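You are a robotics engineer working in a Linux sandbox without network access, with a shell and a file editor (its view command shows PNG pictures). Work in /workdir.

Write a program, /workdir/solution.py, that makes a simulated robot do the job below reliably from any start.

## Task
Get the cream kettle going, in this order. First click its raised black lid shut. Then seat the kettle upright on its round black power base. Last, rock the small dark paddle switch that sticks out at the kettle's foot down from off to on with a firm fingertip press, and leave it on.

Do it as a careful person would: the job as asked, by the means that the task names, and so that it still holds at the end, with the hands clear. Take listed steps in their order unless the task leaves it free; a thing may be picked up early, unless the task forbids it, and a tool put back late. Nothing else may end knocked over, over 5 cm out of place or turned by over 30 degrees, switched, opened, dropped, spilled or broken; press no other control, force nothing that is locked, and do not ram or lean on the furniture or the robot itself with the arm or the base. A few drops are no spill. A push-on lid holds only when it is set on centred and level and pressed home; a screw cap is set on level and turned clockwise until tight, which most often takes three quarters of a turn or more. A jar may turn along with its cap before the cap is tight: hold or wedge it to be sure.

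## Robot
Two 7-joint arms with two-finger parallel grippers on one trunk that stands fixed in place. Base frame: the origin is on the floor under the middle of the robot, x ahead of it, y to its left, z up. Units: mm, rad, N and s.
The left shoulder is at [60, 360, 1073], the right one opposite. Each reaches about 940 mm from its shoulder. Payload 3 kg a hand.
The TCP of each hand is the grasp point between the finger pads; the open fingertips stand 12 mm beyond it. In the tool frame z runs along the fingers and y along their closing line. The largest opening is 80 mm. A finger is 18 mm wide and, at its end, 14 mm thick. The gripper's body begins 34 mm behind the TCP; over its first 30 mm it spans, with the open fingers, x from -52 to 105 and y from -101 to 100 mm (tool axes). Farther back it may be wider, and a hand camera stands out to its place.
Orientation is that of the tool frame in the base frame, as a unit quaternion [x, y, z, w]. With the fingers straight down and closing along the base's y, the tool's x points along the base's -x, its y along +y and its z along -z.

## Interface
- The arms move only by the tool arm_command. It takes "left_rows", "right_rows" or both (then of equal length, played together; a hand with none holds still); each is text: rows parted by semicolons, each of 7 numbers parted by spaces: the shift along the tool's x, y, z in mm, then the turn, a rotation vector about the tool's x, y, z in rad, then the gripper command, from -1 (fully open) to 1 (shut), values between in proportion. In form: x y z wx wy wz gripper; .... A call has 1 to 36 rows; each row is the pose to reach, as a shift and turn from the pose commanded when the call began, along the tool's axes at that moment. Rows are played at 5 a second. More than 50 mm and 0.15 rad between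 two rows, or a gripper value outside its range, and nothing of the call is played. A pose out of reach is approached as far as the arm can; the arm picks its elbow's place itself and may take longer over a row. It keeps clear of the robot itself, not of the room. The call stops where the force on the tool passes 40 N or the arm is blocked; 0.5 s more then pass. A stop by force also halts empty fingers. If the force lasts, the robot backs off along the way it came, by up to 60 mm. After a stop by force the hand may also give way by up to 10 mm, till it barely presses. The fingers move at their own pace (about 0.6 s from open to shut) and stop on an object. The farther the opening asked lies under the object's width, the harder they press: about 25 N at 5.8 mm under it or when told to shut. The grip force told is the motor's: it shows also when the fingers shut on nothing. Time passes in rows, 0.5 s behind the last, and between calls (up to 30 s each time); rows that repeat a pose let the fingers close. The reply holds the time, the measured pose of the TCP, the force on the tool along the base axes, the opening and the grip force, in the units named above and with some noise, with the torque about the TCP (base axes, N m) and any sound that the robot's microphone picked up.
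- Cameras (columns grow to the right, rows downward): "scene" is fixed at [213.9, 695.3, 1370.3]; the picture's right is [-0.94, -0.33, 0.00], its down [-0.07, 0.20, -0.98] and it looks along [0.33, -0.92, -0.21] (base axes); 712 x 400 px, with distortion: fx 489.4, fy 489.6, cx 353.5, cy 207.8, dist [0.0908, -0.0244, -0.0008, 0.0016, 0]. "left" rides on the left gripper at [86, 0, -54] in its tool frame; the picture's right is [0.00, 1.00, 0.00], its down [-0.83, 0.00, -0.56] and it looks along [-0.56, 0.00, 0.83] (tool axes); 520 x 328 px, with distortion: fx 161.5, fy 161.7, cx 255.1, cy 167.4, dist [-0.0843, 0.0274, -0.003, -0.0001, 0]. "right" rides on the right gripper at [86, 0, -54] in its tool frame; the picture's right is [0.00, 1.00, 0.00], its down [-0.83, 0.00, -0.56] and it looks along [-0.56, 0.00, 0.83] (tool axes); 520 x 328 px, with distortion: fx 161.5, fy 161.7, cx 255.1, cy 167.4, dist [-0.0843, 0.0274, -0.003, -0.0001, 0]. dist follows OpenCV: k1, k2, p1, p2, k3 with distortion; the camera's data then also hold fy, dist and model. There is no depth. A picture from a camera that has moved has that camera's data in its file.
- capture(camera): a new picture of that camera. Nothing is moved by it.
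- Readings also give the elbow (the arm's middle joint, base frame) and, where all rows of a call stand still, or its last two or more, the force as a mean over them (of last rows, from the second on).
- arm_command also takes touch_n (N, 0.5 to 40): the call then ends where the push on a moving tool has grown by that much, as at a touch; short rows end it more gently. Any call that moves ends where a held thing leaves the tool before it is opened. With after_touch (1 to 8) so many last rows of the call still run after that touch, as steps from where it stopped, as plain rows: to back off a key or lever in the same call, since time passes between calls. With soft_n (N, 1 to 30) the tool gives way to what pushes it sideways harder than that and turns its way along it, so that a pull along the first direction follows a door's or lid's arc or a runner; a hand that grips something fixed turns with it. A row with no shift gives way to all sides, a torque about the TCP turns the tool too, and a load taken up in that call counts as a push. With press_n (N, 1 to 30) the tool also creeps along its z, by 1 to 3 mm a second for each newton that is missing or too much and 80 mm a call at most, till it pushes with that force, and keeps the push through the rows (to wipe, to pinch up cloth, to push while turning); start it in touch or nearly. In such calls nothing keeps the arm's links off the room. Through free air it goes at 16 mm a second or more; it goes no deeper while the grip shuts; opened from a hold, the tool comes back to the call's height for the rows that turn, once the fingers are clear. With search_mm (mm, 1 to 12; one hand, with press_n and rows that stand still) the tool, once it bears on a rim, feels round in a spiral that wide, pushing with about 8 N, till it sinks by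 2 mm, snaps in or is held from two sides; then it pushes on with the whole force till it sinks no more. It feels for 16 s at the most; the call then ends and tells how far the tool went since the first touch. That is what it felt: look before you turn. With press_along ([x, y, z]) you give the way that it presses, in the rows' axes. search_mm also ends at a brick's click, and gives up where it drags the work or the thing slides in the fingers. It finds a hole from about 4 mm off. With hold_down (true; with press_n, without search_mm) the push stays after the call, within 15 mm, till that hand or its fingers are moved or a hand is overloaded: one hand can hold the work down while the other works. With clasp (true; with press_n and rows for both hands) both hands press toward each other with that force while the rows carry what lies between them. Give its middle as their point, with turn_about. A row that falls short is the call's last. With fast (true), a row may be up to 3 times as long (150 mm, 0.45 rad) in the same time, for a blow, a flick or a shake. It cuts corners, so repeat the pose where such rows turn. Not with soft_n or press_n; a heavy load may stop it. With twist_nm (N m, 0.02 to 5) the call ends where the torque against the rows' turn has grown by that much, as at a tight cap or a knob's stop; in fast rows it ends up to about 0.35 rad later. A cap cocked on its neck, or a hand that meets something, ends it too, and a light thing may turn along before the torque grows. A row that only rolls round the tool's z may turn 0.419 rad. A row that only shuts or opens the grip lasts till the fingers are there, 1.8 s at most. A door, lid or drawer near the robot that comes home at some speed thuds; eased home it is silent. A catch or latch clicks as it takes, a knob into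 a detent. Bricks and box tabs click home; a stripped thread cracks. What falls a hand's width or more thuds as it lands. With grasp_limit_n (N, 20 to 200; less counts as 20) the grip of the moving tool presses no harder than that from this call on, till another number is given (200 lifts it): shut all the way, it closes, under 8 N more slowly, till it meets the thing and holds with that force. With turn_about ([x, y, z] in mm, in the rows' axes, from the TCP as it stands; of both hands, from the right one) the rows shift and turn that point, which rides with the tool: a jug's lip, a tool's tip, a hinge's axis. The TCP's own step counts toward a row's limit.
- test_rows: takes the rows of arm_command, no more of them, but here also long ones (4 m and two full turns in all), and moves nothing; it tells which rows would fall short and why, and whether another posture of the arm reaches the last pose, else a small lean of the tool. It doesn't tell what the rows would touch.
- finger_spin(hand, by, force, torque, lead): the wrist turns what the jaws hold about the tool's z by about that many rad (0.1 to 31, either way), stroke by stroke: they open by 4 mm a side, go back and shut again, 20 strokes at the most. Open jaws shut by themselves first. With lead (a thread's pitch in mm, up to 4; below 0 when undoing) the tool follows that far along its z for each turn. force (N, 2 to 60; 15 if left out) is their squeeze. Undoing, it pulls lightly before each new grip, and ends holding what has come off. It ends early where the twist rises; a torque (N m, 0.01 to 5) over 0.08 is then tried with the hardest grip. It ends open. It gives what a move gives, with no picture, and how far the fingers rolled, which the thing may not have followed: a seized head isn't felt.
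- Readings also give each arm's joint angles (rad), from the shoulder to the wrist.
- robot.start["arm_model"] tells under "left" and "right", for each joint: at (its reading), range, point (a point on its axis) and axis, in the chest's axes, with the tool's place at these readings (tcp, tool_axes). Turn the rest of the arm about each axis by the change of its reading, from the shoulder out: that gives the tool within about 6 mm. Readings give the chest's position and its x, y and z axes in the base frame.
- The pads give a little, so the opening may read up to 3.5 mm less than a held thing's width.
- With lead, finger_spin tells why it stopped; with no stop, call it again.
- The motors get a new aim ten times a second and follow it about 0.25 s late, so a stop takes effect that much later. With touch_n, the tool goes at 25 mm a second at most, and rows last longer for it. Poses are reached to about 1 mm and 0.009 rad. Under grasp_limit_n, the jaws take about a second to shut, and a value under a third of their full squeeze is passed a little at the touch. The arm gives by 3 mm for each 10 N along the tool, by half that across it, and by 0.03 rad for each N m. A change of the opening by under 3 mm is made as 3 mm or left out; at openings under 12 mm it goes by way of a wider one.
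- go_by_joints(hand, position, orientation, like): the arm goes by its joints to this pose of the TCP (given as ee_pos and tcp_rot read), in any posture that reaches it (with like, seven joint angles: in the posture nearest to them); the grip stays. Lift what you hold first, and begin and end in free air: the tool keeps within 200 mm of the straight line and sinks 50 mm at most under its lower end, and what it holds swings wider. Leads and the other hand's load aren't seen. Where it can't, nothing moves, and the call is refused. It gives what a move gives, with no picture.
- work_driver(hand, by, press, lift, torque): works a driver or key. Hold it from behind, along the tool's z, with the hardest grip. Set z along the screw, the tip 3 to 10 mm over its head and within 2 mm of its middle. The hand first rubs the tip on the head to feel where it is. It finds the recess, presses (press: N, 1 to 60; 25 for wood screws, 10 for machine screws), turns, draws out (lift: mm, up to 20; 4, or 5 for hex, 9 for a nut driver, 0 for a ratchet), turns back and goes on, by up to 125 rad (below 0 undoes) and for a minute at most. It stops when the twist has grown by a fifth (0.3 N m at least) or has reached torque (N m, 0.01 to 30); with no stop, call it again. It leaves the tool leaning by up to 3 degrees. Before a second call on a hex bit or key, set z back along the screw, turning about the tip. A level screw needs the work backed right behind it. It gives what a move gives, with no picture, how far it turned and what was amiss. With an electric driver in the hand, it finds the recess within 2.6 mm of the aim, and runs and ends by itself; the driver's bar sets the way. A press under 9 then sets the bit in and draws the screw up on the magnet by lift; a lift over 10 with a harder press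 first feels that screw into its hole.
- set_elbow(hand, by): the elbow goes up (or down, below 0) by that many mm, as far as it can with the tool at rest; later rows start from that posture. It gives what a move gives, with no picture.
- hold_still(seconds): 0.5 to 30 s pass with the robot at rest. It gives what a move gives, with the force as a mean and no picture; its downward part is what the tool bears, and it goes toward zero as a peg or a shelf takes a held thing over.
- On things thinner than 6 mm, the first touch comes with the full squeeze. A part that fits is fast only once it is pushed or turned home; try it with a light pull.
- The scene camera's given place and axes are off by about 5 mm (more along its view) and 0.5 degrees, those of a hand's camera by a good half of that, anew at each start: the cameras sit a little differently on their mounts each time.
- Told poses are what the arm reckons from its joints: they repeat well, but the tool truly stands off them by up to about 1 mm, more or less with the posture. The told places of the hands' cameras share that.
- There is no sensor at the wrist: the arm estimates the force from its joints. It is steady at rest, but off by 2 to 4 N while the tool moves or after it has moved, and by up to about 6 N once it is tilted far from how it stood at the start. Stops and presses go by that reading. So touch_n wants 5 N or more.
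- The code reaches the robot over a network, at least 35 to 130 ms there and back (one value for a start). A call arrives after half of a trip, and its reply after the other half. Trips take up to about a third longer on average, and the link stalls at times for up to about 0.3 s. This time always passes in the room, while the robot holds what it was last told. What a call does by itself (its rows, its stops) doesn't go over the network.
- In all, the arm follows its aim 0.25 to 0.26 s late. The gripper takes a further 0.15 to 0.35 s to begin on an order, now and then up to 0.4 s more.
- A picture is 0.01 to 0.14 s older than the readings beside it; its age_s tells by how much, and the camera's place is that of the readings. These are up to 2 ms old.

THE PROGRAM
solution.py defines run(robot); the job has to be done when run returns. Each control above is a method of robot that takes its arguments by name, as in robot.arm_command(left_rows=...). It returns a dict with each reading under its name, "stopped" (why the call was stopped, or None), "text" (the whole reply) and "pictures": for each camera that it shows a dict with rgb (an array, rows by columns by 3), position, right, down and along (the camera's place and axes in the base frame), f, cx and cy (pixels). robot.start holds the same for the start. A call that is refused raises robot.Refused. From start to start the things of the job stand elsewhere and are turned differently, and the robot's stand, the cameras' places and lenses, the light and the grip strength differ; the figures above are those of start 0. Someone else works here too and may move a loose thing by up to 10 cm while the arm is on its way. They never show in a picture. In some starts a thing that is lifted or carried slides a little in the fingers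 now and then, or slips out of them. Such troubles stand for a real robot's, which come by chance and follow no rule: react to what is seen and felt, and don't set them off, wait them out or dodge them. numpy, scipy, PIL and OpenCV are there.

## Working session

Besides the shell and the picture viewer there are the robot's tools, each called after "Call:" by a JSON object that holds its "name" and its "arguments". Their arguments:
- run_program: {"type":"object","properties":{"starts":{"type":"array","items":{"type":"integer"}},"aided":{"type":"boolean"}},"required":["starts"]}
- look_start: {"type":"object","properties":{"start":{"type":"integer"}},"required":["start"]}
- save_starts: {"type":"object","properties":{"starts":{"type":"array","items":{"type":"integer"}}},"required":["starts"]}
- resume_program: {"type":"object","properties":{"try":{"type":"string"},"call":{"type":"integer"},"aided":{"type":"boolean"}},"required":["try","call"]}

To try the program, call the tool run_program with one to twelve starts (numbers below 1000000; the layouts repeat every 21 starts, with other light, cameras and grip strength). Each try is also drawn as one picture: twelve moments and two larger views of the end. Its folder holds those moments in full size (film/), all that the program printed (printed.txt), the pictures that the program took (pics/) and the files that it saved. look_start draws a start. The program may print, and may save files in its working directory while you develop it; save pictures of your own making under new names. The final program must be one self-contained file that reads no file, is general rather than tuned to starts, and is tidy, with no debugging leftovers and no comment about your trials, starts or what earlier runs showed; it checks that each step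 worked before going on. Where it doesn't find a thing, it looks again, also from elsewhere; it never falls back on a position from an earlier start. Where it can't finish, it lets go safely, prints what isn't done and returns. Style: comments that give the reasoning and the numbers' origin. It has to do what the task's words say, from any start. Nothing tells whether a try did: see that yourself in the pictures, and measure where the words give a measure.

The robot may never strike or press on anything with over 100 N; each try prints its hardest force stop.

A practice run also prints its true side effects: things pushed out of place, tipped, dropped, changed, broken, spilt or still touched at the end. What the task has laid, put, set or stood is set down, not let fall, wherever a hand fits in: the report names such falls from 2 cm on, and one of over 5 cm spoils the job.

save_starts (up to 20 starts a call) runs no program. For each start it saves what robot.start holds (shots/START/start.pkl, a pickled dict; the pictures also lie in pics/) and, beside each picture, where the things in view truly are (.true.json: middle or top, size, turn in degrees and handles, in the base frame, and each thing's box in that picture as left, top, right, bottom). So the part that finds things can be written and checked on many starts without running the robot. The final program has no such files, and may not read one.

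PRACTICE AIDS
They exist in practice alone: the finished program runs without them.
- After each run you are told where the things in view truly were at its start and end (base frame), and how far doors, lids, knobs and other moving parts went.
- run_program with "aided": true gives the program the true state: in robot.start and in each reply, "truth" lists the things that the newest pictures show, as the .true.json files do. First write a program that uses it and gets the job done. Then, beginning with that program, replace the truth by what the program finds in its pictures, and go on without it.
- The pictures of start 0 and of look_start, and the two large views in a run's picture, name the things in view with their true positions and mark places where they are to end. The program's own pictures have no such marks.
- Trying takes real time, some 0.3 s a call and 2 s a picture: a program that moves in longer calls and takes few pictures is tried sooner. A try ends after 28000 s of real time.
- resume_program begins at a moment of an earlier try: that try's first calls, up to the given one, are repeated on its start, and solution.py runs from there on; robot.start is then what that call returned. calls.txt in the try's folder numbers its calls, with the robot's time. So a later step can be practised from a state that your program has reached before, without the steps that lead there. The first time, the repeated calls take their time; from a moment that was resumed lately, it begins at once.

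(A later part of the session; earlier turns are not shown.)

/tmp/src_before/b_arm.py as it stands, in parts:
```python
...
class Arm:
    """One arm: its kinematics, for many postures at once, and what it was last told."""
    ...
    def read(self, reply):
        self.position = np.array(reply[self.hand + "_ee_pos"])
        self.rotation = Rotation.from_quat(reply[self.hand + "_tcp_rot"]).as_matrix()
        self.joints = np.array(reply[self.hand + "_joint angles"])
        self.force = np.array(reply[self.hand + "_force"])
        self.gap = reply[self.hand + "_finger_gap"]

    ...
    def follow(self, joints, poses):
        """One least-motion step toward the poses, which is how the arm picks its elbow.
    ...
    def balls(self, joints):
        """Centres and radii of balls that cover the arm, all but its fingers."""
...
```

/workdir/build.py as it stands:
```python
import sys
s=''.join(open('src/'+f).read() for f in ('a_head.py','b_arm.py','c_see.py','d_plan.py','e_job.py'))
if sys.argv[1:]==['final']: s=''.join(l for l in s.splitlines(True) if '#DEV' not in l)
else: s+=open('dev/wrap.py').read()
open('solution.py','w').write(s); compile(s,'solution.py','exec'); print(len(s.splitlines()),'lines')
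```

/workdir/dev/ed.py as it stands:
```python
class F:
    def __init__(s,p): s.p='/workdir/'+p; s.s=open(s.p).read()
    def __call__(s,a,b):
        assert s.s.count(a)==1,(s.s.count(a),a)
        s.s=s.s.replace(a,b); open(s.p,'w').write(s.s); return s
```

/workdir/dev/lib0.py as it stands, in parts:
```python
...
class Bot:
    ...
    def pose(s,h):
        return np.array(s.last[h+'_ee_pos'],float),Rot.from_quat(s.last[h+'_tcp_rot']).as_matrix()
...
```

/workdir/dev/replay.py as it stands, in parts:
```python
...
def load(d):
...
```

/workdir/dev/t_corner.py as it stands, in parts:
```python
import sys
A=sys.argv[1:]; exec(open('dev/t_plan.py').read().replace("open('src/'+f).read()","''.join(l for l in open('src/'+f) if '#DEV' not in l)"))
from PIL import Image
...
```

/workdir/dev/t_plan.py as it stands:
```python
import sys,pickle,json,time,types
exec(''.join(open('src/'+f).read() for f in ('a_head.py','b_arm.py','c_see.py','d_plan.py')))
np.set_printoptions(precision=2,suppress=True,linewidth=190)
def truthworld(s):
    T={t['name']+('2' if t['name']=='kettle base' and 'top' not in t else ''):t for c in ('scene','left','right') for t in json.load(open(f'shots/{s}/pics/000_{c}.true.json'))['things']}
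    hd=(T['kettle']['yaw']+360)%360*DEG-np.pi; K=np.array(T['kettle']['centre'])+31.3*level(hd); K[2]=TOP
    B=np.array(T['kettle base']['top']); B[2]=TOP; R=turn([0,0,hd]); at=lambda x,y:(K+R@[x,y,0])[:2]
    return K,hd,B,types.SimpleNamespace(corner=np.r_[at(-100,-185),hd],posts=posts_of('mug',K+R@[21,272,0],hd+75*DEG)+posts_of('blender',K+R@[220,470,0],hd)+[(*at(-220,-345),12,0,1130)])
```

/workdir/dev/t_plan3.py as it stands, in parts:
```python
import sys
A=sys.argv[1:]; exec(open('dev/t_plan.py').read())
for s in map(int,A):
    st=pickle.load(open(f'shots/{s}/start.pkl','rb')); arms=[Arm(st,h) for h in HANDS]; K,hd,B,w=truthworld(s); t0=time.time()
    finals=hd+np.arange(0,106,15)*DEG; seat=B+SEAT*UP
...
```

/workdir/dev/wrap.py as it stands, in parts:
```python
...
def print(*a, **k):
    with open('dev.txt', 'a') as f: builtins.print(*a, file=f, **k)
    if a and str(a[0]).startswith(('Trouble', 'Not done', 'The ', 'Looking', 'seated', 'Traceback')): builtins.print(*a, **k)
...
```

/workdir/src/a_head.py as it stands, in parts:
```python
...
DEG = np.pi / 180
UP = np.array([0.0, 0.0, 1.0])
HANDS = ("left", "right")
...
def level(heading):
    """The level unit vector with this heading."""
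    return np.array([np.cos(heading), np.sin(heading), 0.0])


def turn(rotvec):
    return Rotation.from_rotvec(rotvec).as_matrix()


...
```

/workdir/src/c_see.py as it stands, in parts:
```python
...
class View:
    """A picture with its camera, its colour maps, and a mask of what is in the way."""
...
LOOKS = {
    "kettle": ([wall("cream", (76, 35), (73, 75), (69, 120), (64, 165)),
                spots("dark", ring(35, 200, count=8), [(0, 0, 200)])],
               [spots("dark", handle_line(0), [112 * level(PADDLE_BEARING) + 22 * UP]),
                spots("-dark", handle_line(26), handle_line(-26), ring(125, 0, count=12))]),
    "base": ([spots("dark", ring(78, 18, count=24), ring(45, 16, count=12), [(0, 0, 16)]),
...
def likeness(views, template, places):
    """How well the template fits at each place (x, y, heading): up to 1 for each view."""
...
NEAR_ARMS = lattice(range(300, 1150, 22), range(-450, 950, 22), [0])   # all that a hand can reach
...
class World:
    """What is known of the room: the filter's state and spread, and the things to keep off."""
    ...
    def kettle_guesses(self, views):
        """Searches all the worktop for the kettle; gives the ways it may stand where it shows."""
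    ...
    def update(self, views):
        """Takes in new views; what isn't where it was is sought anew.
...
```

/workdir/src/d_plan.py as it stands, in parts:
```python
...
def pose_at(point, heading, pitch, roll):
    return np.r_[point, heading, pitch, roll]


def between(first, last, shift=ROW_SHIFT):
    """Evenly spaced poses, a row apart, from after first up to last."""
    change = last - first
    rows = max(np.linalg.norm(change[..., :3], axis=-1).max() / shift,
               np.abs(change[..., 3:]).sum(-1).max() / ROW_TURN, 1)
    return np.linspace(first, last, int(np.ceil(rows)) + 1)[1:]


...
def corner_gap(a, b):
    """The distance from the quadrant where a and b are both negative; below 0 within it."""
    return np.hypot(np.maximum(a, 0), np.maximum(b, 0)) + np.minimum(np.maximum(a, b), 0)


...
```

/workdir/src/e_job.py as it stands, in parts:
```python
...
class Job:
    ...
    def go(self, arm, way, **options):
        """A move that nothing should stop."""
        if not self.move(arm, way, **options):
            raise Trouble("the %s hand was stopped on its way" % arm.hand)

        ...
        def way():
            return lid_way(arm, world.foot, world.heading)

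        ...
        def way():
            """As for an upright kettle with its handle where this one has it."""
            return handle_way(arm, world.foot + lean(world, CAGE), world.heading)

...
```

```bash
cd /workdir && export OMP_NUM_THREADS=1 && python3 - <<'EOF'
import sys; sys.path.insert(0,'/workdir/dev')
from ed import F
f=F('src/d_plan.py')
f('''def parked(arm, roll):
    """High up before the arm's own shoulder, out of the other's way, fingers down."""
    return pose_at([250, 330 * arm.side, 1400], 0, 90 * DEG, roll)
''','''def parking_way(arm, corner):
    """To high up before the arm's own shoulder, out of the other's way, fingers down.

    The hand may be a finger's width from the fridge's side.  So it first draws back from the
    wall, 5 degrees inward as the wall's heading is good to 2, till 250 mm before the worktop.
    """
    parked = pose_at([250, 330 * arm.side, 1400], 0, 90 * DEG, arm.pose[5])
    x, y, heading = (parked[0] + 250, 0, 0) if corner is None else corner
    depth = max((arm.pose[:3] - [x, y, 0]) @ level(heading) + 250, 0)
    back = arm.pose[:3] - depth * level(heading + arm.side * 5 * DEG)
    return [np.r_[back[:2], parked[2], arm.pose[3:]], parked]
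''')
f=F('src/e_job.py')
f('''        goal = parked(other, other.pose[5])
        if np.linalg.norm(other.pose - goal) > 5:
            self.go(other, [goal])
''','''        way = parking_way(other, self.world.corner)
        if np.linalg.norm(other.pose - way[-1]) > 5:
            self.go(other, way)
''')
f('''LOOKOUTS = [(480, 120, 1400), (400, 320, 1420), (380, 20, 1440)]''','''LOOKOUTS = [(420, 160, 1400), (360, 360, 1420), (300, 20, 1440)]''')
EOF
cat > dev/t_park.py <<'EOF'
import sys,os
A=sys.argv[1:]; exec(open('dev/t_plan.py').read().replace("open('src/'+f).read()","''.join(l for l in open('src/'+f) if '#DEV' not in l)"))
def gap(arm,way,K,hd):
    j=arm.joints[None]; p=arm.pose; out=[]
    for goal in [p]+list(way):
        for q in between(p,goal,10):
            for _ in range(3): j,miss=arm.follow(j,q[None])
            c,r=arm.balls(j); l=(c[0]-K)@turn(hd*UP)
            g=(corner_gap(-l[:,0]-171,l[:,1]+302)-r).min(); out.append((g,miss[0],np.minimum(j-arm.low,arm.high-j).min()))
        p=goal
    o=np.array(out); return o[0,0],o[:,0].min(),o[:,1].max(),o[:,2].min()
rows=[]
for s in sorted(map(int,os.listdir('shots'))):
    st=pickle.load(open(f'shots/{s}/start.pkl','rb')); L,R=[Arm(st,h) for h in HANDS]; K,hd,B,tw=truthworld(s)
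    old=gap(R,parking_way(R,None)[1:],K,hd); new=[gap(R,parking_way(R,tw.corner+[0,0,e*DEG]),K,hd) for e in(-3,3)]; none=gap(R,parking_way(R,None),K,hd)
    lo=gap(L,[pose_at(p,0,85*DEG,0) for p in [(420, 160, 1400), (360, 360, 1420), (300, 20, 1440)]],K,hd); lp=gap(L,parking_way(L,tw.corner),K,hd)
    rows.append((s,old[0],old[1],min(n[1] for n in new),none[1],lo[1],max(n[2] for n in new+[lp,lo]),min(n[3] for n in new+[lp,lo])))
rows=np.array(rows); print('start, gap at start, old, new, new without corner, lookouts, miss, limit'); print(rows[np.argsort(rows[:,2])[:12]]); print(rows.min(0),rows.max(0))
EOF
python3 dev/t_park.py
```

```text
start, gap at start, old, new, new without corner, lookouts, miss, limit
[[ 29.     5.4  -18.59   5.4    5.4  329.25   0.     0.86]
 [107.    28.9   -5.87  28.9   28.9  286.18   0.     0.86]
 [  0.     3.13   2.5    3.13   3.13 308.52   0.     0.86]
 [209.     6.8    4.62   6.8    6.8  373.98   0.     0.85]
 [  2.    21.1    5.    21.1   21.1  286.18   0.     0.87]
 [ 32.     8.01   8.01   8.01   8.01 286.18   0.     0.86]
 [211.     8.32   8.32   8.32   8.32 286.18   0.     0.86]
 [  9.    18.3   10.28  18.3   18.3  329.25   0.     0.86]
 [ 14.    11.36  11.36  11.36  11.36 355.6    0.     0.87]
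 [ 22.    14.81  14.81  14.81  14.81 286.18   0.     0.87]
 [ 15.    26.    17.03  26.    26.   329.25   0.     0.85]
 [210.    28.9   17.06  28.9   28.9  308.52   0.     0.87]]
[  0.     3.13 -18.59   3.13   3.13 189.4    0.     0.67] [216.   240.56 240.56 240.56 240.56 373.98   0.     0.87]
```

```bash
cd /workdir && python3 build.py final; awk 'length>100' solution.py; md5sum solution.py; cp solution.py dev/final_v2.py
```

```text
1394 lines
b26be8d6405df8c294a0efec98d49e39  solution.py
```

Call:
{"name": "run_program", "arguments": {"starts": [107,29,300,301,302,303,304,305,306,307,308,309]}}

```text
start 107: the program ran to its end; ended at 116 s after 68 calls; force stops 0; side effects: none; picture: runs/021_start107/film.png
truly, at the start (base frame, mm): kettle lid middle [577.0, -21.0, 1176.0], turned to 81.8 degrees (shut 0.0, open 82.0); kettle middle [599.0, -20.0, 1018.0], turned -180.0 degrees; kettle base top [937.0, 58.0, 937.0], turned 90.0 degrees; kettle switch middle [575.0, 77.0, 942.0], turned to 0.0 degrees (shut 0.0, open 14.0); fridge door middle [491.0, -619.0, 1262.0], turned to 0.0 degrees (shut 0.0, open 112.0)
truly, at the end (base frame, mm): kettle lid middle [933.0, 55.0, 1135.0], turned to -0.0 degrees (shut 0.0, open 82.0); kettle middle [906.0, 49.0, 1034.0], turned -165.0 degrees; kettle switch middle [859.0, 135.0, 949.0], turned to 14.0 degrees (shut 0.0, open 14.0); blender lid middle [850.0, 450.0, 1282.0], turned -90.0 degrees; blender jug middle [850.0, 425.0, 1173.0], turned -90.0 degrees; blender drive middle [850.0, 450.0, 1066.0], turned to -0.0 degrees (shut 0.0, open 180.0); tea mug middle [646.0, 233.0, 964.0], turned -105.0 degrees; blender speed dial middle [757.0, 450.0, 1005.0], turned to 0.0 degrees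 (shut 0.0, open 120.0); kettle base middle [937.0, 58.0, 931.0], turned -70.0 degrees; blender middle [850.0, 450.0, 995.0], turned -90.0 degrees; kitchen window right handle middle [1148.0, 227.0, 1425.0], turned to 0.0 degrees (shut 0.0, open 90.0); fridge door middle [491.0, -619.0, 1262.0], turned to 0.0 degrees (shut 0.0, open 112.0)
truly, parts that move: kettle lid turns from 0 (shut) to 82 (open) degrees: 81.8 at the start, -0 to 81.8 on the way, -0 at the end; kettle switch turns from 0 (shut) to 14 (open) degrees: 0 at the start, 0 to 14 on the way, 14 at the end; fridge door turns from 0 (shut) to 112 (open) degrees: 0 at the start, 0 to 0 on the way, 0 at the end; candle drawer slides from 0 (shut) to 457 (open) mm: 0 at the start, 0 to 0 on the way, 0 at the end; blender drive turns from 0 (shut) to 180 (open) degrees: -0 at the start, -0 to -0 on the way, -0 at the end; blender speed dial turns from 0 (shut) to 120 (open) degrees: 0 at the start, 0 to 0 on the way, 0 at the end; kitchen window right handle turns from 0 (shut) to 90 (open) degrees: 0 at the start, 0 to 0 on the way, 0 at the end
The kettle is shut, seated and switched on.

start 29: the program ran to its end; ended at 124 s after 68 calls; force stops 0; side effects: none; picture: runs/021_start29/film.png
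truly, at the start (base frame, mm): kettle lid middle [577.0, -70.0, 1176.0], turned to 81.8 degrees (shut 0.0, open 82.0); kettle middle [599.0, -70.0, 1018.0], turned -180.0 degrees; kettle base top [944.0, -115.0, 937.0], turned 143.0 degrees; kettle switch middle [575.0, 27.0, 942.0], turned to 0.0 degrees (shut 0.0, open 14.0); fridge door middle [491.0, -669.0, 1262.0], turned to 0.0 degrees (shut 0.0, open 112.0)
truly, at the end (base frame, mm): kettle lid middle [939.0, -116.0, 1135.0], turned to -0.0 degrees (shut 0.0, open 82.0); kettle middle [911.0, -115.0, 1034.0], turned 180.0 degrees; kettle switch middle [888.0, -19.0, 948.0], turned to 14.0 degrees (shut 0.0, open 14.0); kettle base middle [944.0, -115.0, 931.0], turned -17.0 degrees; kettle base plug middle [1133.0, -130.0, 1060.0], turned -90.0 degrees; tea mug middle [645.0, 184.0, 964.0], turned -105.0 degrees; blender jug middle [850.0, 375.0, 1173.0], turned -90.0 degrees; blender lid middle [850.0, 400.0, 1282.0], turned -90.0 degrees; kitchen window right handle middle [1148.0, 177.0, 1425.0], turned to 0.0 degrees (shut 0.0, open 90.0); kettle base cord middle [1092.0, -59.0, 938.0]; fridge door middle [491.0, -669.0, 1262.0], turned to 0.0 degrees (shut 0.0, open 112.0)
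truly, parts that move: kettle lid turns from 0 (shut) to 82 (open) degrees: 81.8 at the start, -0 to 81.8 on the way, -0 at the end; kettle switch turns from 0 (shut) to 14 (open) degrees: 0 at the start, 0 to 14 on the way, 14 at the end; fridge door turns from 0 (shut) to 112 (open) degrees: 0 at the start, 0 to 0 on the way, 0 at the end; candle drawer slides from 0 (shut) to 457 (open) mm: 0 at the start, 0 to 0 on the way, 0 at the end; kitchen window right handle turns from 0 (shut) to 90 (open) degrees: 0 at the start, 0 to 0 on the way, 0 at the end; blender speed dial turns from 0 (shut) to 120 (open) degrees: 0 at the start, 0 to 0 on the way, 0 at the end
The kettle is shut, seated and switched on.

start 300: the program ran to its end; ended at 125 s after 70 calls; force stops 0; side effects: none; picture: runs/021_start300/film.png
truly, at the start (base frame, mm): kettle lid middle [493.0, 323.0, 1176.0], turned to 81.8 degrees (shut 0.0, open 82.0); kettle middle [508.0, 338.0, 1018.0], turned -135.0 degrees; kettle base top [732.0, 654.0, 937.0], turned 143.0 degrees; kettle switch middle [423.0, 390.0, 942.0], turned to 0.0 degrees (shut 0.0, open 14.0); blender lid middle [354.0, 849.0, 1282.0], turned -45.0 degrees; blender jug middle [371.0, 831.0, 1173.0], turned -45.0 degrees; tea mug middle [362.0, 551.0, 964.0], turned -60.0 degrees
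truly, at the end (base frame, mm): kettle lid middle [731.0, 650.0, 1135.0], turned to -0.0 degrees (shut 0.0, open 82.0); kettle middle [720.0, 624.0, 1034.0], turned -112.0 degrees; kettle switch middle [622.0, 638.0, 949.0], turned to 14.0 degrees (shut 0.0, open 14.0); blender lid middle [354.0, 849.0, 1282.0], turned -45.0 degrees; blender jug middle [371.0, 831.0, 1173.0], turned -45.0 degrees; tea mug middle [362.0, 551.0, 964.0], turned -60.0 degrees; kettle base middle [732.0, 654.0, 931.0], turned -17.0 degrees; blender middle [354.0, 849.0, 995.0], turned -45.0 degrees; kettle base plug middle [929.0, 674.0, 1060.0], turned -45.0 degrees; kettle base cord middle [849.0, 731.0, 940.0]
truly, parts that move: kettle lid turns from 0 (shut) to 82 (open) degrees: 81.8 at the start, -0 to 81.8 on the way, -0 at the end; kettle switch turns from 0 (shut) to 14 (open) degrees: 0 at the start, 0 to 14 on the way, 14 at the end; candle drawer slides from 0 (shut) to 457 (open) mm: 0 at the start, 0 to 0 on the way, 0 at the end; blender speed dial turns from 0 (shut) to 120 (open) degrees: 0 at the start, 0 to 0 on the way, 0 at the end; kitchen window right handle turns from 0 (shut) to 90 (open) degrees: 0 at the start, 0 to 0 on the way, 0 at the end
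The kettle is shut, seated and switched on.

start 301: the program ran to its end; ended at 117 s after 72 calls; force stops 0; side effects: none; picture: runs/021_start301/film.png
truly, at the start (base frame, mm): kettle lid middle [577.0, -70.0, 1176.0], turned to 81.8 degrees (shut 0.0, open 82.0); kettle middle [599.0, -70.0, 1018.0], turned -180.0 degrees; kettle base top [884.0, 8.0, 937.0], turned 178.0 degrees; kettle switch middle [575.0, 27.0, 942.0], turned to 0.0 degrees (shut 0.0, open 14.0)
truly, at the end (base frame, mm): kettle lid middle [881.0, 7.0, 1135.0], turned to -0.0 degrees (shut 0.0, open 82.0); kettle middle [854.0, 0.0, 1034.0], turned -165.0 degrees; kettle switch middle [807.0, 87.0, 948.0], turned to 14.0 degrees (shut 0.0, open 14.0); blender lid middle [850.0, 400.0, 1282.0], turned -90.0 degrees; blender jug middle [850.0, 375.0, 1173.0], turned -90.0 degrees; tea mug middle [645.0, 184.0, 964.0], turned -105.0 degrees; blender speed dial middle [757.0, 400.0, 1005.0], turned to 0.0 degrees (shut 0.0, open 120.0); blender middle [850.0, 400.0, 995.0], turned -90.0 degrees; kettle base middle [884.0, 8.0, 931.0], turned 18.0 degrees; kitchen window right handle middle [1148.0, 177.0, 1425.0], turned to 0.0 degrees (shut 0.0, open 90.0); kettle base cord middle [1020.0, -15.0, 953.0]; fridge door middle [491.0, -669.0, 1262.0], turned to 0.0 degrees (shut 0.0, open 112.0)
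truly, parts that move: kettle lid turns from 0 (shut) to 82 (open) degrees: 81.8 at the start, -0 to 81.8 on the way, -0 at the end; kettle switch turns from 0 (shut) to 14 (open) degrees: 0 at the start, 0 to 14 on the way, 14 at the end; fridge door turns from 0 (shut) to 112 (open) degrees: 0 at the start, 0 to 0 on the way, 0 at the end; candle drawer slides from 0 (shut) to 457 (open) mm: 0 at the start, 0 to 0 on the way, 0 at the end; blender speed dial turns from 0 (shut) to 120 (open) degrees: 0 at the start, 0 to 0 on the way, 0 at the end; kitchen window right handle turns from 0 (shut) to 90 (open) degrees: 0 at the start, 0 to 0 on the way, 0 at the end
The kettle is shut, seated and switched on.

start 302: the program ran to its end; ended at 127 s after 74 calls; force stops 0; side effects: none; picture: runs/021_start302/film.png
truly, at the start (base frame, mm): kettle lid middle [577.0, -71.0, 1176.0], turned to 81.8 degrees (shut 0.0, open 82.0); kettle middle [599.0, -70.0, 1018.0], turned -180.0 degrees; kettle base top [944.0, -115.0, 937.0], turned 143.0 degrees; kettle switch middle [575.0, 27.0, 942.0], turned to 0.0 degrees (shut 0.0, open 14.0)
truly, at the end (base frame, mm): kettle lid middle [940.0, -116.0, 1135.0], turned to -0.0 degrees (shut 0.0, open 82.0); kettle middle [912.0, -115.0, 1034.0], turned 180.0 degrees; kettle switch middle [889.0, -19.0, 949.0], turned to 14.0 degrees (shut 0.0, open 14.0); kettle base middle [944.0, -115.0, 931.0], turned -17.0 degrees; kettle base plug middle [1133.0, -130.0, 1060.0], turned -90.0 degrees; tea mug middle [646.0, 183.0, 964.0], turned -105.0 degrees; blender jug middle [850.0, 375.0, 1173.0], turned -90.0 degrees; blender lid middle [850.0, 400.0, 1282.0], turned -90.0 degrees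; kitchen window right handle middle [1148.0, 177.0, 1425.0], turned to 0.0 degrees (shut 0.0, open 90.0); kettle base cord middle [1091.0, -60.0, 938.0]; fridge door middle [491.0, -669.0, 1262.0], turned to 0.0 degrees (shut 0.0, open 112.0)
truly, parts that move: kettle lid turns from 0 (shut) to 82 (open) degrees: 81.8 at the start, -0 to 81.8 on the way, -0 at the end; kettle switch turns from 0 (shut) to 14 (open) degrees: 0 at the start, 0 to 14 on the way, 14 at the end; fridge door turns from 0 (shut) to 112 (open) degrees: 0 at the start, 0 to 0 on the way, 0 at the end; candle drawer slides from 0 (shut) to 457 (open) mm: 0 at the start, 0 to 0 on the way, 0 at the end; kitchen window right handle turns from 0 (shut) to 90 (open) degrees: 0 at the start, 0 to 0 on the way, 0 at the end; blender speed dial turns from 0 (shut) to 120 (open) degrees: 0 at the start, 0 to 0 on the way, 0 at the end
The kettle is shut, seated and switched on.

start 303: the program ran to its end; ended at 137 s after 73 calls; force stops 0; side effects: none; picture: runs/021_start303/film.png
truly, at the start (base frame, mm): kettle lid middle [577.0, -71.0, 1176.0], turned to 81.8 degrees (shut 0.0, open 82.0); kettle middle [599.0, -70.0, 1018.0], turned -180.0 degrees; kettle base top [940.0, -166.0, 937.0], turned 155.0 degrees; kettle switch middle [575.0, 27.0, 942.0], turned to 0.0 degrees (shut 0.0, open 14.0); tea mug middle [646.0, 183.0, 964.0], turned -105.0 degrees
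truly, at the end (base frame, mm): kettle lid middle [935.0, -165.0, 1135.0], turned to -0.0 degrees (shut 0.0, open 82.0); kettle middle [908.0, -161.0, 1034.0], turned 172.0 degrees; kettle switch middle [898.0, -63.0, 949.0], turned to 14.0 degrees (shut 0.0, open 14.0); kettle base plug middle [1133.0, -130.0, 1060.0], turned -90.0 degrees; kettle base middle [940.0, -166.0, 931.0], turned -5.0 degrees; tea mug middle [646.0, 183.0, 964.0], turned -105.0 degrees; blender jug middle [850.0, 375.0, 1173.0], turned -90.0 degrees; kettle base cord middle [1073.0, -72.0, 938.0]; blender lid middle [850.0, 400.0, 1282.0], turned -90.0 degrees; kitchen window right handle middle [1148.0, 177.0, 1425.0], turned to 0.0 degrees (shut 0.0, open 90.0)
truly, parts that move: kettle lid turns from 0 (shut) to 82 (open) degrees: 81.8 at the start, -0 to 81.8 on the way, -0 at the end; kettle switch turns from 0 (shut) to 14 (open) degrees: 0 at the start, 0 to 14 on the way, 14 at the end; fridge door turns from 0 (shut) to 112 (open) degrees: 0 at the start, 0 to 0 on the way, 0 at the end; candle drawer slides from 0 (shut) to 457 (open) mm: 0 at the start, 0 to 0 on the way, 0 at the end; kitchen window right handle turns from 0 (shut) to 90 (open) degrees: 0 at the start, 0 to 0 on the way, 0 at the end; blender speed dial turns from 0 (shut) to 120 (open) degrees: 0 at the start, 0 to 0 on the way, 0 at the end
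The kettle is shut, seated and switched on.

start 304: the program ran to its end; ended at 115 s after 68 calls; force stops 0; side effects: none; picture: runs/021_start304/film.png
truly, at the start (base frame, mm): kettle lid middle [577.0, -121.0, 1176.0], turned to 81.8 degrees (shut 0.0, open 82.0); kettle middle [599.0, -120.0, 1018.0], turned -180.0 degrees; kettle base top [871.0, -182.0, 937.0], turned -15.0 degrees; kettle switch middle [575.0, -23.0, 942.0], turned to 0.0 degrees (shut 0.0, open 14.0); fridge door middle [491.0, -719.0, 1262.0], turned to 0.0 degrees (shut 0.0, open 112.0)
truly, at the end (base frame, mm): kettle lid middle [868.0, -184.0, 1135.0], turned to -0.0 degrees (shut 0.0, open 82.0); kettle middle [840.0, -184.0, 1034.0], turned -179.0 degrees; kettle switch middle [816.0, -88.0, 949.0], turned to 14.0 degrees (shut 0.0, open 14.0); kettle base middle [871.0, -182.0, 931.0], turned -175.0 degrees; tea mug middle [646.0, 133.0, 964.0], turned -105.0 degrees; blender jug middle [850.0, 325.0, 1173.0], turned -90.0 degrees; blender lid middle [850.0, 350.0, 1282.0], turned -90.0 degrees; kettle base cord middle [1003.0, -233.0, 941.0]; kettle base plug middle [1133.0, -180.0, 1060.0], turned -90.0 degrees
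truly, parts that move: kettle lid turns from 0 (shut) to 82 (open) degrees: 81.8 at the start, -0 to 81.8 on the way, -0 at the end; kettle switch turns from 0 (shut) to 14 (open) degrees: 0 at the start, 0 to 14 on the way, 14 at the end; fridge door turns from 0 (shut) to 112 (open) degrees: 0 at the start, 0 to 0 on the way, 0 at the end; candle drawer slides from 0 (shut) to 457 (open) mm: 0 at the start, 0 to 0 on the way, 0 at the end; blender speed dial turns from 0 (shut) to 120 (open) degrees: 0 at the start, 0 to 0 on the way, 0 at the end; blender drive turns from 0 (shut) to 180 (open) degrees: -0 at the start, -0 to -0 on the way, -0 at the end
The kettle is shut, seated and switched on.

start 305: the program ran to its end; ended at 125 s after 75 calls; force stops 0; side effects: none; picture: runs/021_start305/film.png
truly, at the start (base frame, mm): kettle lid middle [577.0, -20.0, 1176.0], turned to 81.8 degrees (shut 0.0, open 82.0); kettle middle [599.0, -20.0, 1018.0], turned -180.0 degrees; kettle base top [891.0, -31.0, 937.0], turned 138.0 degrees; kettle switch middle [574.0, 77.0, 942.0], turned to 0.0 degrees (shut 0.0, open 14.0)
truly, at the end (base frame, mm): kettle lid middle [887.0, -31.0, 1135.0], turned to -0.0 degrees (shut 0.0, open 82.0); kettle middle [859.0, -30.0, 1034.0], turned 179.0 degrees; kettle switch middle [836.0, 66.0, 949.0], turned to 14.0 degrees (shut 0.0, open 14.0); blender lid middle [850.0, 450.0, 1282.0], turned -90.0 degrees; blender jug middle [850.0, 425.0, 1173.0], turned -90.0 degrees; tea mug middle [645.0, 234.0, 964.0], turned -105.0 degrees; kettle base middle [891.0, -31.0, 931.0], turned -22.0 degrees; fridge door middle [491.0, -619.0, 1262.0], turned to 0.0 degrees (shut 0.0, open 112.0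); blender speed dial middle [757.0, 450.0, 1005.0], turned to 0.0 degrees (shut 0.0, open 120.0); blender middle [850.0, 450.0, 995.0], turned -90.0 degrees; kettle base plug middle [1133.0, -80.0, 1060.0], turned -90.0 degrees; kettle base cord middle [1066.0, -1.0, 938.0]
truly, parts that move: kettle lid turns from 0 (shut) to 82 (open) degrees: 81.8 at the start, -0 to 81.8 on the way, -0 at the end; kettle switch turns from 0 (shut) to 14 (open) degrees: 0 at the start, 0 to 14 on the way, 14 at the end; fridge door turns from 0 (shut) to 112 (open) degrees: 0 at the start, 0 to 0 on the way, 0 at the end; candle drawer slides from 0 (shut) to 457 (open) mm: 0 at the start, 0 to 0 on the way, 0 at the end; blender speed dial turns from 0 (shut) to 120 (open) degrees: 0 at the start, 0 to 0 on the way, 0 at the end
The kettle is shut, seated and switched on.

start 306: the program ran to its end; ended at 135 s after 71 calls; force stops 0; side effects: none; picture: runs/021_start306/film.png
truly, at the start (base frame, mm): kettle lid middle [577.0, -71.0, 1176.0], turned to 81.8 degrees (shut 0.0, open 82.0); kettle middle [599.0, -70.0, 1018.0], turned -180.0 degrees; kettle base top [898.0, 185.0, 937.0], turned 78.0 degrees; kettle switch middle [575.0, 27.0, 942.0], turned to 0.0 degrees (shut 0.0, open 14.0); blender lid middle [850.0, 400.0, 1282.0], turned -90.0 degrees; blender jug middle [850.0, 375.0, 1173.0], turned -90.0 degrees; tea mug middle [646.0, 183.0, 964.0], turned -105.0 degrees; blender speed dial middle [757.0, 400.0, 1005.0], turned to 0.0 degrees (shut 0.0, open 120.0); fridge door middle [491.0, -669.0, 1262.0], turned to 0.0 degrees (shut 0.0, open 112.0); blender drive middle [850.0, 400.0, 1066.0], turned to -0.0 degrees (shut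 0.0, open 180.0)
truly, at the end (base frame, mm): kettle lid middle [895.0, 183.0, 1135.0], turned to -0.0 degrees (shut 0.0, open 82.0); kettle middle [873.0, 166.0, 1034.0], turned -142.0 degrees; kettle switch middle [796.0, 227.0, 949.0], turned to 14.0 degrees (shut 0.0, open 14.0); blender lid middle [850.0, 400.0, 1282.0], turned -90.0 degrees; blender jug middle [850.0, 375.0, 1173.0], turned -90.0 degrees; blender drive middle [850.0, 400.0, 1066.0], turned to -0.0 degrees (shut 0.0, open 180.0); tea mug middle [646.0, 183.0, 964.0], turned -105.0 degrees; blender speed dial middle [757.0, 400.0, 1005.0], turned to 0.0 degrees (shut 0.0, open 120.0); blender middle [850.0, 400.0, 995.0], turned -90.0 degrees; kettle base middle [898.0, 185.0, 931.0], turned -82.0 degrees; fridge door middle [491.0, -669.0, 1262.0], turned to 0.0 degrees (shut 0.0, open 112.0); kitchen window right handle middle [1148.0, 177.0, 1425.0], turned to 0.0 degrees (shut 0.0, open 90.0)
truly, parts that move: kettle lid turns from 0 (shut) to 82 (open) degrees: 81.8 at the start, -0 to 81.8 on the way, -0 at the end; kettle switch turns from 0 (shut) to 14 (open) degrees: 0 at the start, 0 to 14 on the way, 14 at the end; blender speed dial turns from 0 (shut) to 120 (open) degrees: 0 at the start, 0 to 0 on the way, 0 at the end; fridge door turns from 0 (shut) to 112 (open) degrees: 0 at the start, 0 to 0 on the way, 0 at the end; blender drive turns from 0 (shut) to 180 (open) degrees: -0 at the start, -0 to -0 on the way, -0 at the end; candle drawer slides from 0 (shut) to 457 (open) mm: 0 at the start, 0 to 0 on the way, 0 at the end; kitchen window right handle turns from 0 (shut) to 90 (open) degrees: 0 at the start, 0 to 0 on the way, 0 at the end
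The kettle is shut, seated and switched on.

start 307: the program ran to its end; ended at 133 s after 69 calls; force stops 0; side effects: none; picture: runs/021_start307/film.png
truly, at the start (base frame, mm): kettle lid middle [627.0, -20.0, 1176.0], turned to 81.8 degrees (shut 0.0, open 82.0); kettle middle [649.0, -20.0, 1018.0], turned -180.0 degrees; kettle base top [881.0, 80.0, 937.0], turned 168.0 degrees; kettle switch middle [624.0, 77.0, 942.0], turned to 0.0 degrees (shut 0.0, open 14.0); tea mug middle [695.0, 234.0, 964.0], turned -105.0 degrees; blender lid middle [900.0, 450.0, 1282.0], turned -90.0 degrees
truly, at the end (base frame, mm): kettle lid middle [879.0, 77.0, 1135.0], turned to -0.0 degrees (shut 0.0, open 82.0); kettle middle [856.0, 60.0, 1034.0], turned -142.0 degrees; kettle switch middle [779.0, 121.0, 949.0], turned to 14.0 degrees (shut 0.0, open 14.0); tea mug middle [695.0, 234.0, 964.0], turned -105.0 degrees; kettle base middle [881.0, 80.0, 931.0], turned 8.0 degrees; blender lid middle [900.0, 450.0, 1282.0], turned -90.0 degrees; blender jug middle [900.0, 425.0, 1173.0], turned -90.0 degrees; fridge door middle [541.0, -619.0, 1262.0], turned to 0.0 degrees (shut 0.0, open 112.0)
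truly, parts that move: kettle lid turns from 0 (shut) to 82 (open) degrees: 81.8 at the start, -0 to 81.8 on the way, -0 at the end; kettle switch turns from 0 (shut) to 14 (open) degrees: 0 at the start, 0 to 14 on the way, 14 at the end; fridge door turns from 0 (shut) to 112 (open) degrees: 0 at the start, 0 to 0 on the way, 0 at the end; candle drawer slides from 0 (shut) to 457 (open) mm: 0 at the start, 0 to 0 on the way, 0 at the end; blender speed dial turns from 0 (shut) to 120 (open) degrees: 0 at the start, 0 to 0 on the way, 0 at the end
The kettle is shut, seated and switched on.

start 308: the program ran to its end; ended at 128 s after 76 calls; force stops 0; side effects: none; picture: runs/021_start308/film.png
truly, at the start (base frame, mm): kettle lid middle [627.0, -71.0, 1176.0], turned to 81.8 degrees (shut 0.0, open 82.0); kettle middle [649.0, -70.0, 1018.0], turned -180.0 degrees; kettle base top [903.0, -26.0, 937.0], turned 97.0 degrees; kettle switch middle [625.0, 27.0, 942.0], turned to 0.0 degrees (shut 0.0, open 14.0)
truly, at the end (base frame, mm): kettle lid middle [899.0, -26.0, 1135.0], turned to -0.0 degrees (shut 0.0, open 82.0); kettle middle [871.0, -26.0, 1034.0], turned -179.0 degrees; kettle switch middle [846.0, 70.0, 948.0], turned to 14.0 degrees (shut 0.0, open 14.0); blender lid middle [900.0, 400.0, 1282.0], turned -90.0 degrees; blender jug middle [900.0, 375.0, 1173.0], turned -90.0 degrees; tea mug middle [696.0, 183.0, 964.0], turned -105.0 degrees; blender speed dial middle [807.0, 400.0, 1005.0], turned to 0.0 degrees (shut 0.0, open 120.0); kettle base middle [903.0, -26.0, 931.0], turned -63.0 degrees; blender middle [900.0, 400.0, 995.0], turned -90.0 degrees
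truly, parts that move: kettle lid turns from 0 (shut) to 82 (open) degrees: 81.8 at the start, -0 to 81.8 on the way, -0 at the end; kettle switch turns from 0 (shut) to 14 (open) degrees: 0 at the start, 0 to 14 on the way, 14 at the end; candle drawer slides from 0 (shut) to 457 (open) mm: 0 at the start, 0 to 0 on the way, 0 at the end; blender speed dial turns from 0 (shut) to 120 (open) degrees: 0 at the start, 0 to 0 on the way, 0 at the end
Looking from elsewhere, as the kettle can't be seen.
Looking from elsewhere, as the kettle can't be seen.
The kettle is shut, seated and switched on.

start 309: the program ran to its end; ended at 119 s after 70 calls; force stops 0; side effects: none; picture: runs/021_start309/film.png
truly, at the start (base frame, mm): kettle lid middle [577.0, -70.0, 1176.0], turned to 81.8 degrees (shut 0.0, open 82.0); kettle middle [599.0, -70.0, 1018.0], turned -180.0 degrees; kettle base top [874.0, -38.0, 937.0], turned 91.0 degrees; kettle switch middle [575.0, 27.0, 942.0], turned to 0.0 degrees (shut 0.0, open 14.0); tea mug middle [645.0, 184.0, 964.0], turned -105.0 degrees; fridge door middle [491.0, -669.0, 1262.0], turned to 0.0 degrees (shut 0.0, open 112.0)
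truly, at the end (base frame, mm): kettle lid middle [869.0, -39.0, 1135.0], turned to -0.0 degrees (shut 0.0, open 82.0); kettle middle [841.0, -42.0, 1034.0], turned -172.0 degrees; kettle switch middle [804.0, 49.0, 949.0], turned to 14.0 degrees (shut 0.0, open 14.0); blender lid middle [850.0, 400.0, 1282.0], turned -90.0 degrees; blender jug middle [850.0, 375.0, 1173.0], turned -90.0 degrees; tea mug middle [645.0, 184.0, 964.0], turned -105.0 degrees; kettle base middle [874.0, -38.0, 931.0], turned -69.0 degrees; blender speed dial middle [757.0, 400.0, 1005.0], turned to 0.0 degrees (shut 0.0, open 120.0); blender middle [850.0, 400.0, 995.0], turned -90.0 degrees; fridge door middle [491.0, -669.0, 1262.0], turned to 0.0 degrees (shut 0.0, open 112.0)
truly, parts that move: kettle lid turns from 0 (shut) to 82 (open) degrees: 81.8 at the start, -0 to 81.8 on the way, -0 at the end; kettle switch turns from 0 (shut) to 14 (open) degrees: 0 at the start, 0 to 14 on the way, 14 at the end; fridge door turns from 0 (shut) to 112 (open) degrees: 0 at the start, 0 to 0 on the way, 0 at the end; candle drawer slides from 0 (shut) to 457 (open) mm: 0 at the start, 0 to 0 on the way, 0 at the end; blender speed dial turns from 0 (shut) to 120 (open) degrees: 0 at the start, 0 to 0 on the way, 0 at the end
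The kettle is shut, seated and switched on.
```

Call:
{"name": "save_starts", "arguments": {"starts": [308]}}

```text
shots/308: start.pkl, pics/000_scene.true.json, pics/000_right.true.json, pics/000_left.true.json
```

```bash
cd /workdir && head -16 runs/021_start308/calls.txt | tr '\n' ';'; ls runs/021_start308/pics/*.png | head -13 | xargs -n1 basename | tr '\n' ' '; python3 - <<'EOF'
from PIL import Image
import glob
f=sorted(glob.glob('/workdir/runs/021_start308/pics/*.png'))[3:12]
M=Image.new('RGB',(1624,984))
for i,p in enumerate(f):
    im=Image.open(p).convert('RGB')
    if im.width>520: im=im.resize((584,328))
    M.paste(im,((i%3)*520,(i//3)*328))
M.save('/tmp/m.png')
EOF
```

```text
1 0.1 s capture;2 0.3 s capture;3 0.5 s capture;4 5.3 s arm_command;5 6.3 s arm_command;6 6.4 s capture;7 6.6 s capture;8 6.8 s capture;9 10.9 s arm_command;10 11.0 s capture;11 11.2 s capture;12 11.3 s capture;13 22.6 s arm_command;14 22.7 s capture;15 22.9 s capture;16 24.4 s arm_command;000_left.png 000_right.png 000_scene.png 001_left.png 002_right.png 003_scene.png 007_left.png 008_right.png 009_scene.png 011_left.png 012_right.png 013_scene.png 016_left.png 
```

View /tmp/m.png

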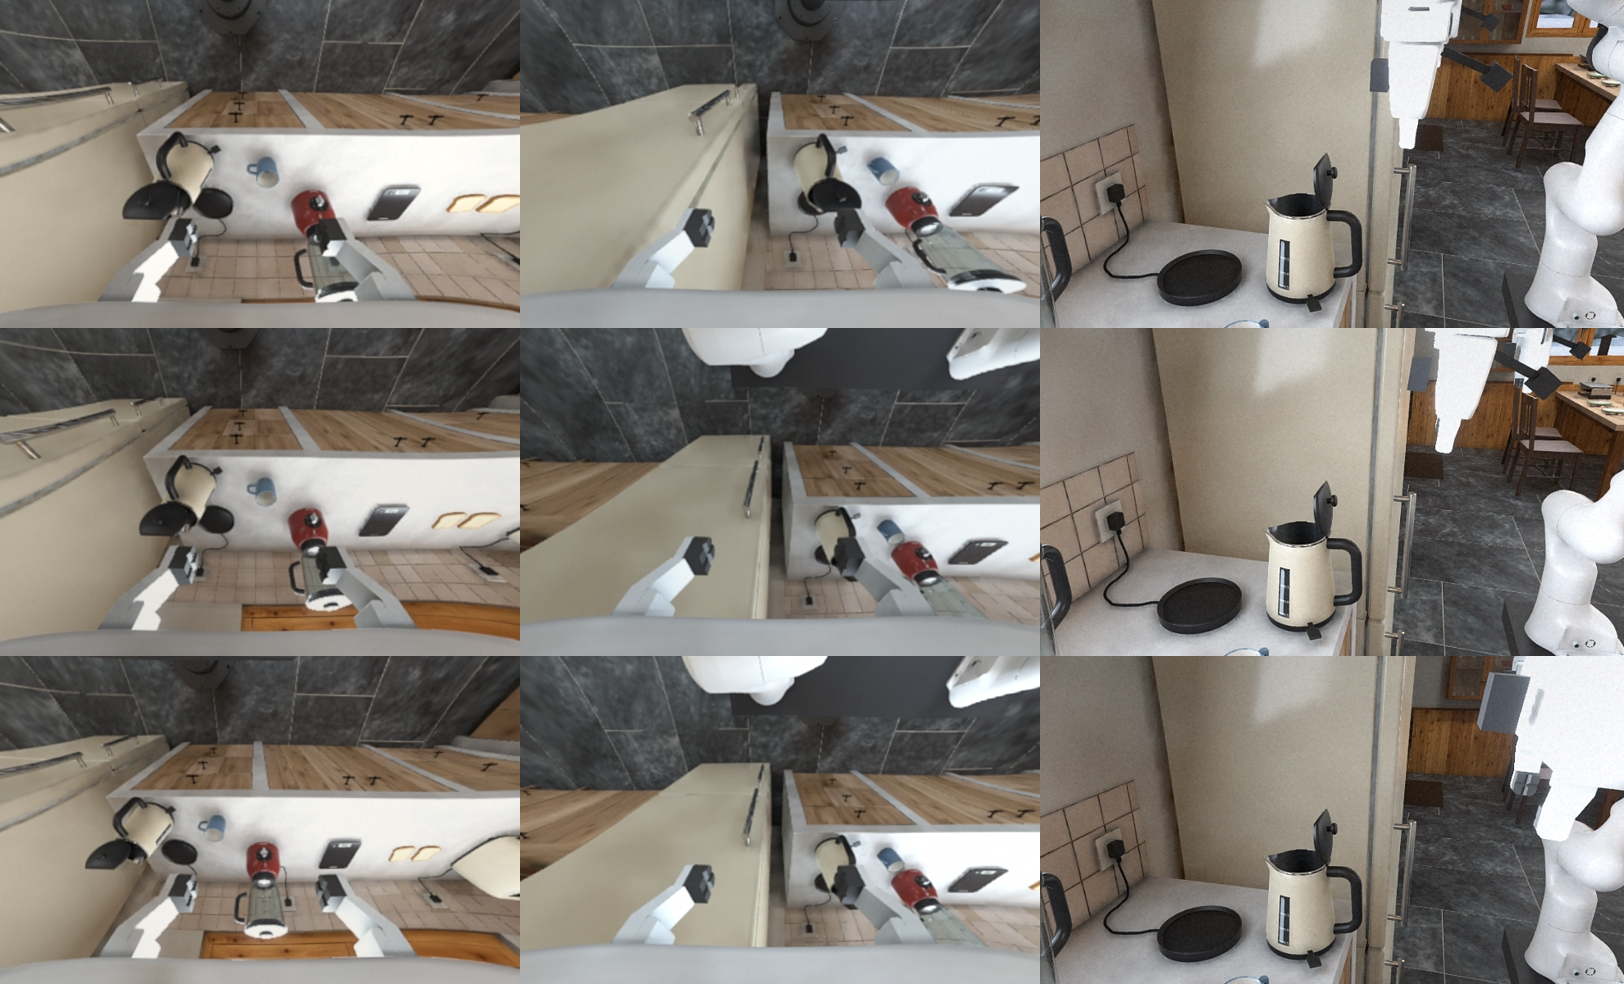

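```bash
cd /workdir && export OMP_NUM_THREADS=1 && cat > dev/t_308.py <<'EOF'
import sys
from PIL import Image
exec(open('dev/t_plan.py').read())
s=308
st=pickle.load(open(f'shots/{s}/start.pkl','rb')); arms=[Arm(st,h) for h in HANDS]; K,hd,B,tw=truthworld(s); print(K,hd,B)
pics={c:dict(st['pictures'][c],rgb=np.array(Image.open(f'runs/021_start308/pics/00{i+1}_{c}.png').convert('RGB'))) for i,c in enumerate(('left','right','scene'))}
for P in (st['pictures'],pics):
    w=World(); V=[View(c,p,arms,w.state) for c,p in P.items()]
    rp,tt=LOOKS['kettle']
    sc=likeness(V,rp,NEAR_ARMS); o=np.argsort(-sc)[:4]; print(NEAR_ARMS[o,:2].tolist(),sc[o])
    for v in V: print(v.camera,'true',likeness([v],rp,np.r_[K[:2],0][None]),likeness([v],rp[:1],np.r_[K[:2],0][None]),likeness([v],rp[1:],np.r_[K[:2],0][None]),'best',likeness([v],rp,NEAR_ARMS[o[:1]]))
    print(w.kettle_guesses(V))
    try: w.update(V); print(w.foot,w.base)
    except Trouble as e: print(e)
Image.fromarray((255*np.vstack([np.hstack([cv2.resize(v.colours[c],(400,250)) for c in ('cream','dark','white')]) for v in V])).astype(np.uint8)).save('/tmp/m.png')
EOF
python3 dev/t_308.py
```

```text
[680.3 -70.  920. ] 0.0 [903. -26. 920.]
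[[674.0, -76.0], [674.0, -54.0], [696.0, -98.0], [696.0, -54.0]] [1.64 1.58 1.46 1.46]
scene true [0.54] [0.74] [0.73] best [0.43]
right true [0.6] [0.72] [0.83] best [0.59]
left true [0.57] [0.75] [0.76] best [0.61]
[([np.float64(672.0), np.float64(-86.0), 920.0, 0, 0, np.float64(-0.06981317007977318)], [10, 10, 0.2, 0.001, 0.001, 0.15])]
      see ['scene', 'right', 'left'] {'kettle': 0.47, 'base': 0.73} [0, 1, 0, 0, 0] ['base', 'kettle']
the kettle can't be seen
[[674.0, -76.0], [674.0, -54.0], [696.0, -54.0], [696.0, -98.0]] [1.64 1.57 1.44 1.44]
left true [0.57] [0.75] [0.76] best [0.62]
right true [0.6] [0.72] [0.83] best [0.6]
scene true [0.52] [0.71] [0.73] best [0.43]
[([np.float64(672.0), np.float64(-86.0), 920.0, 0, 0, np.float64(-0.06981317007977318)], [10, 10, 0.2, 0.001, 0.001, 0.15])]
      see ['left', 'right', 'scene'] {'kettle': 0.48, 'base': 0.73} [0, 1, 0, 0, 0] ['base', 'kettle']
the kettle can't be seen
```

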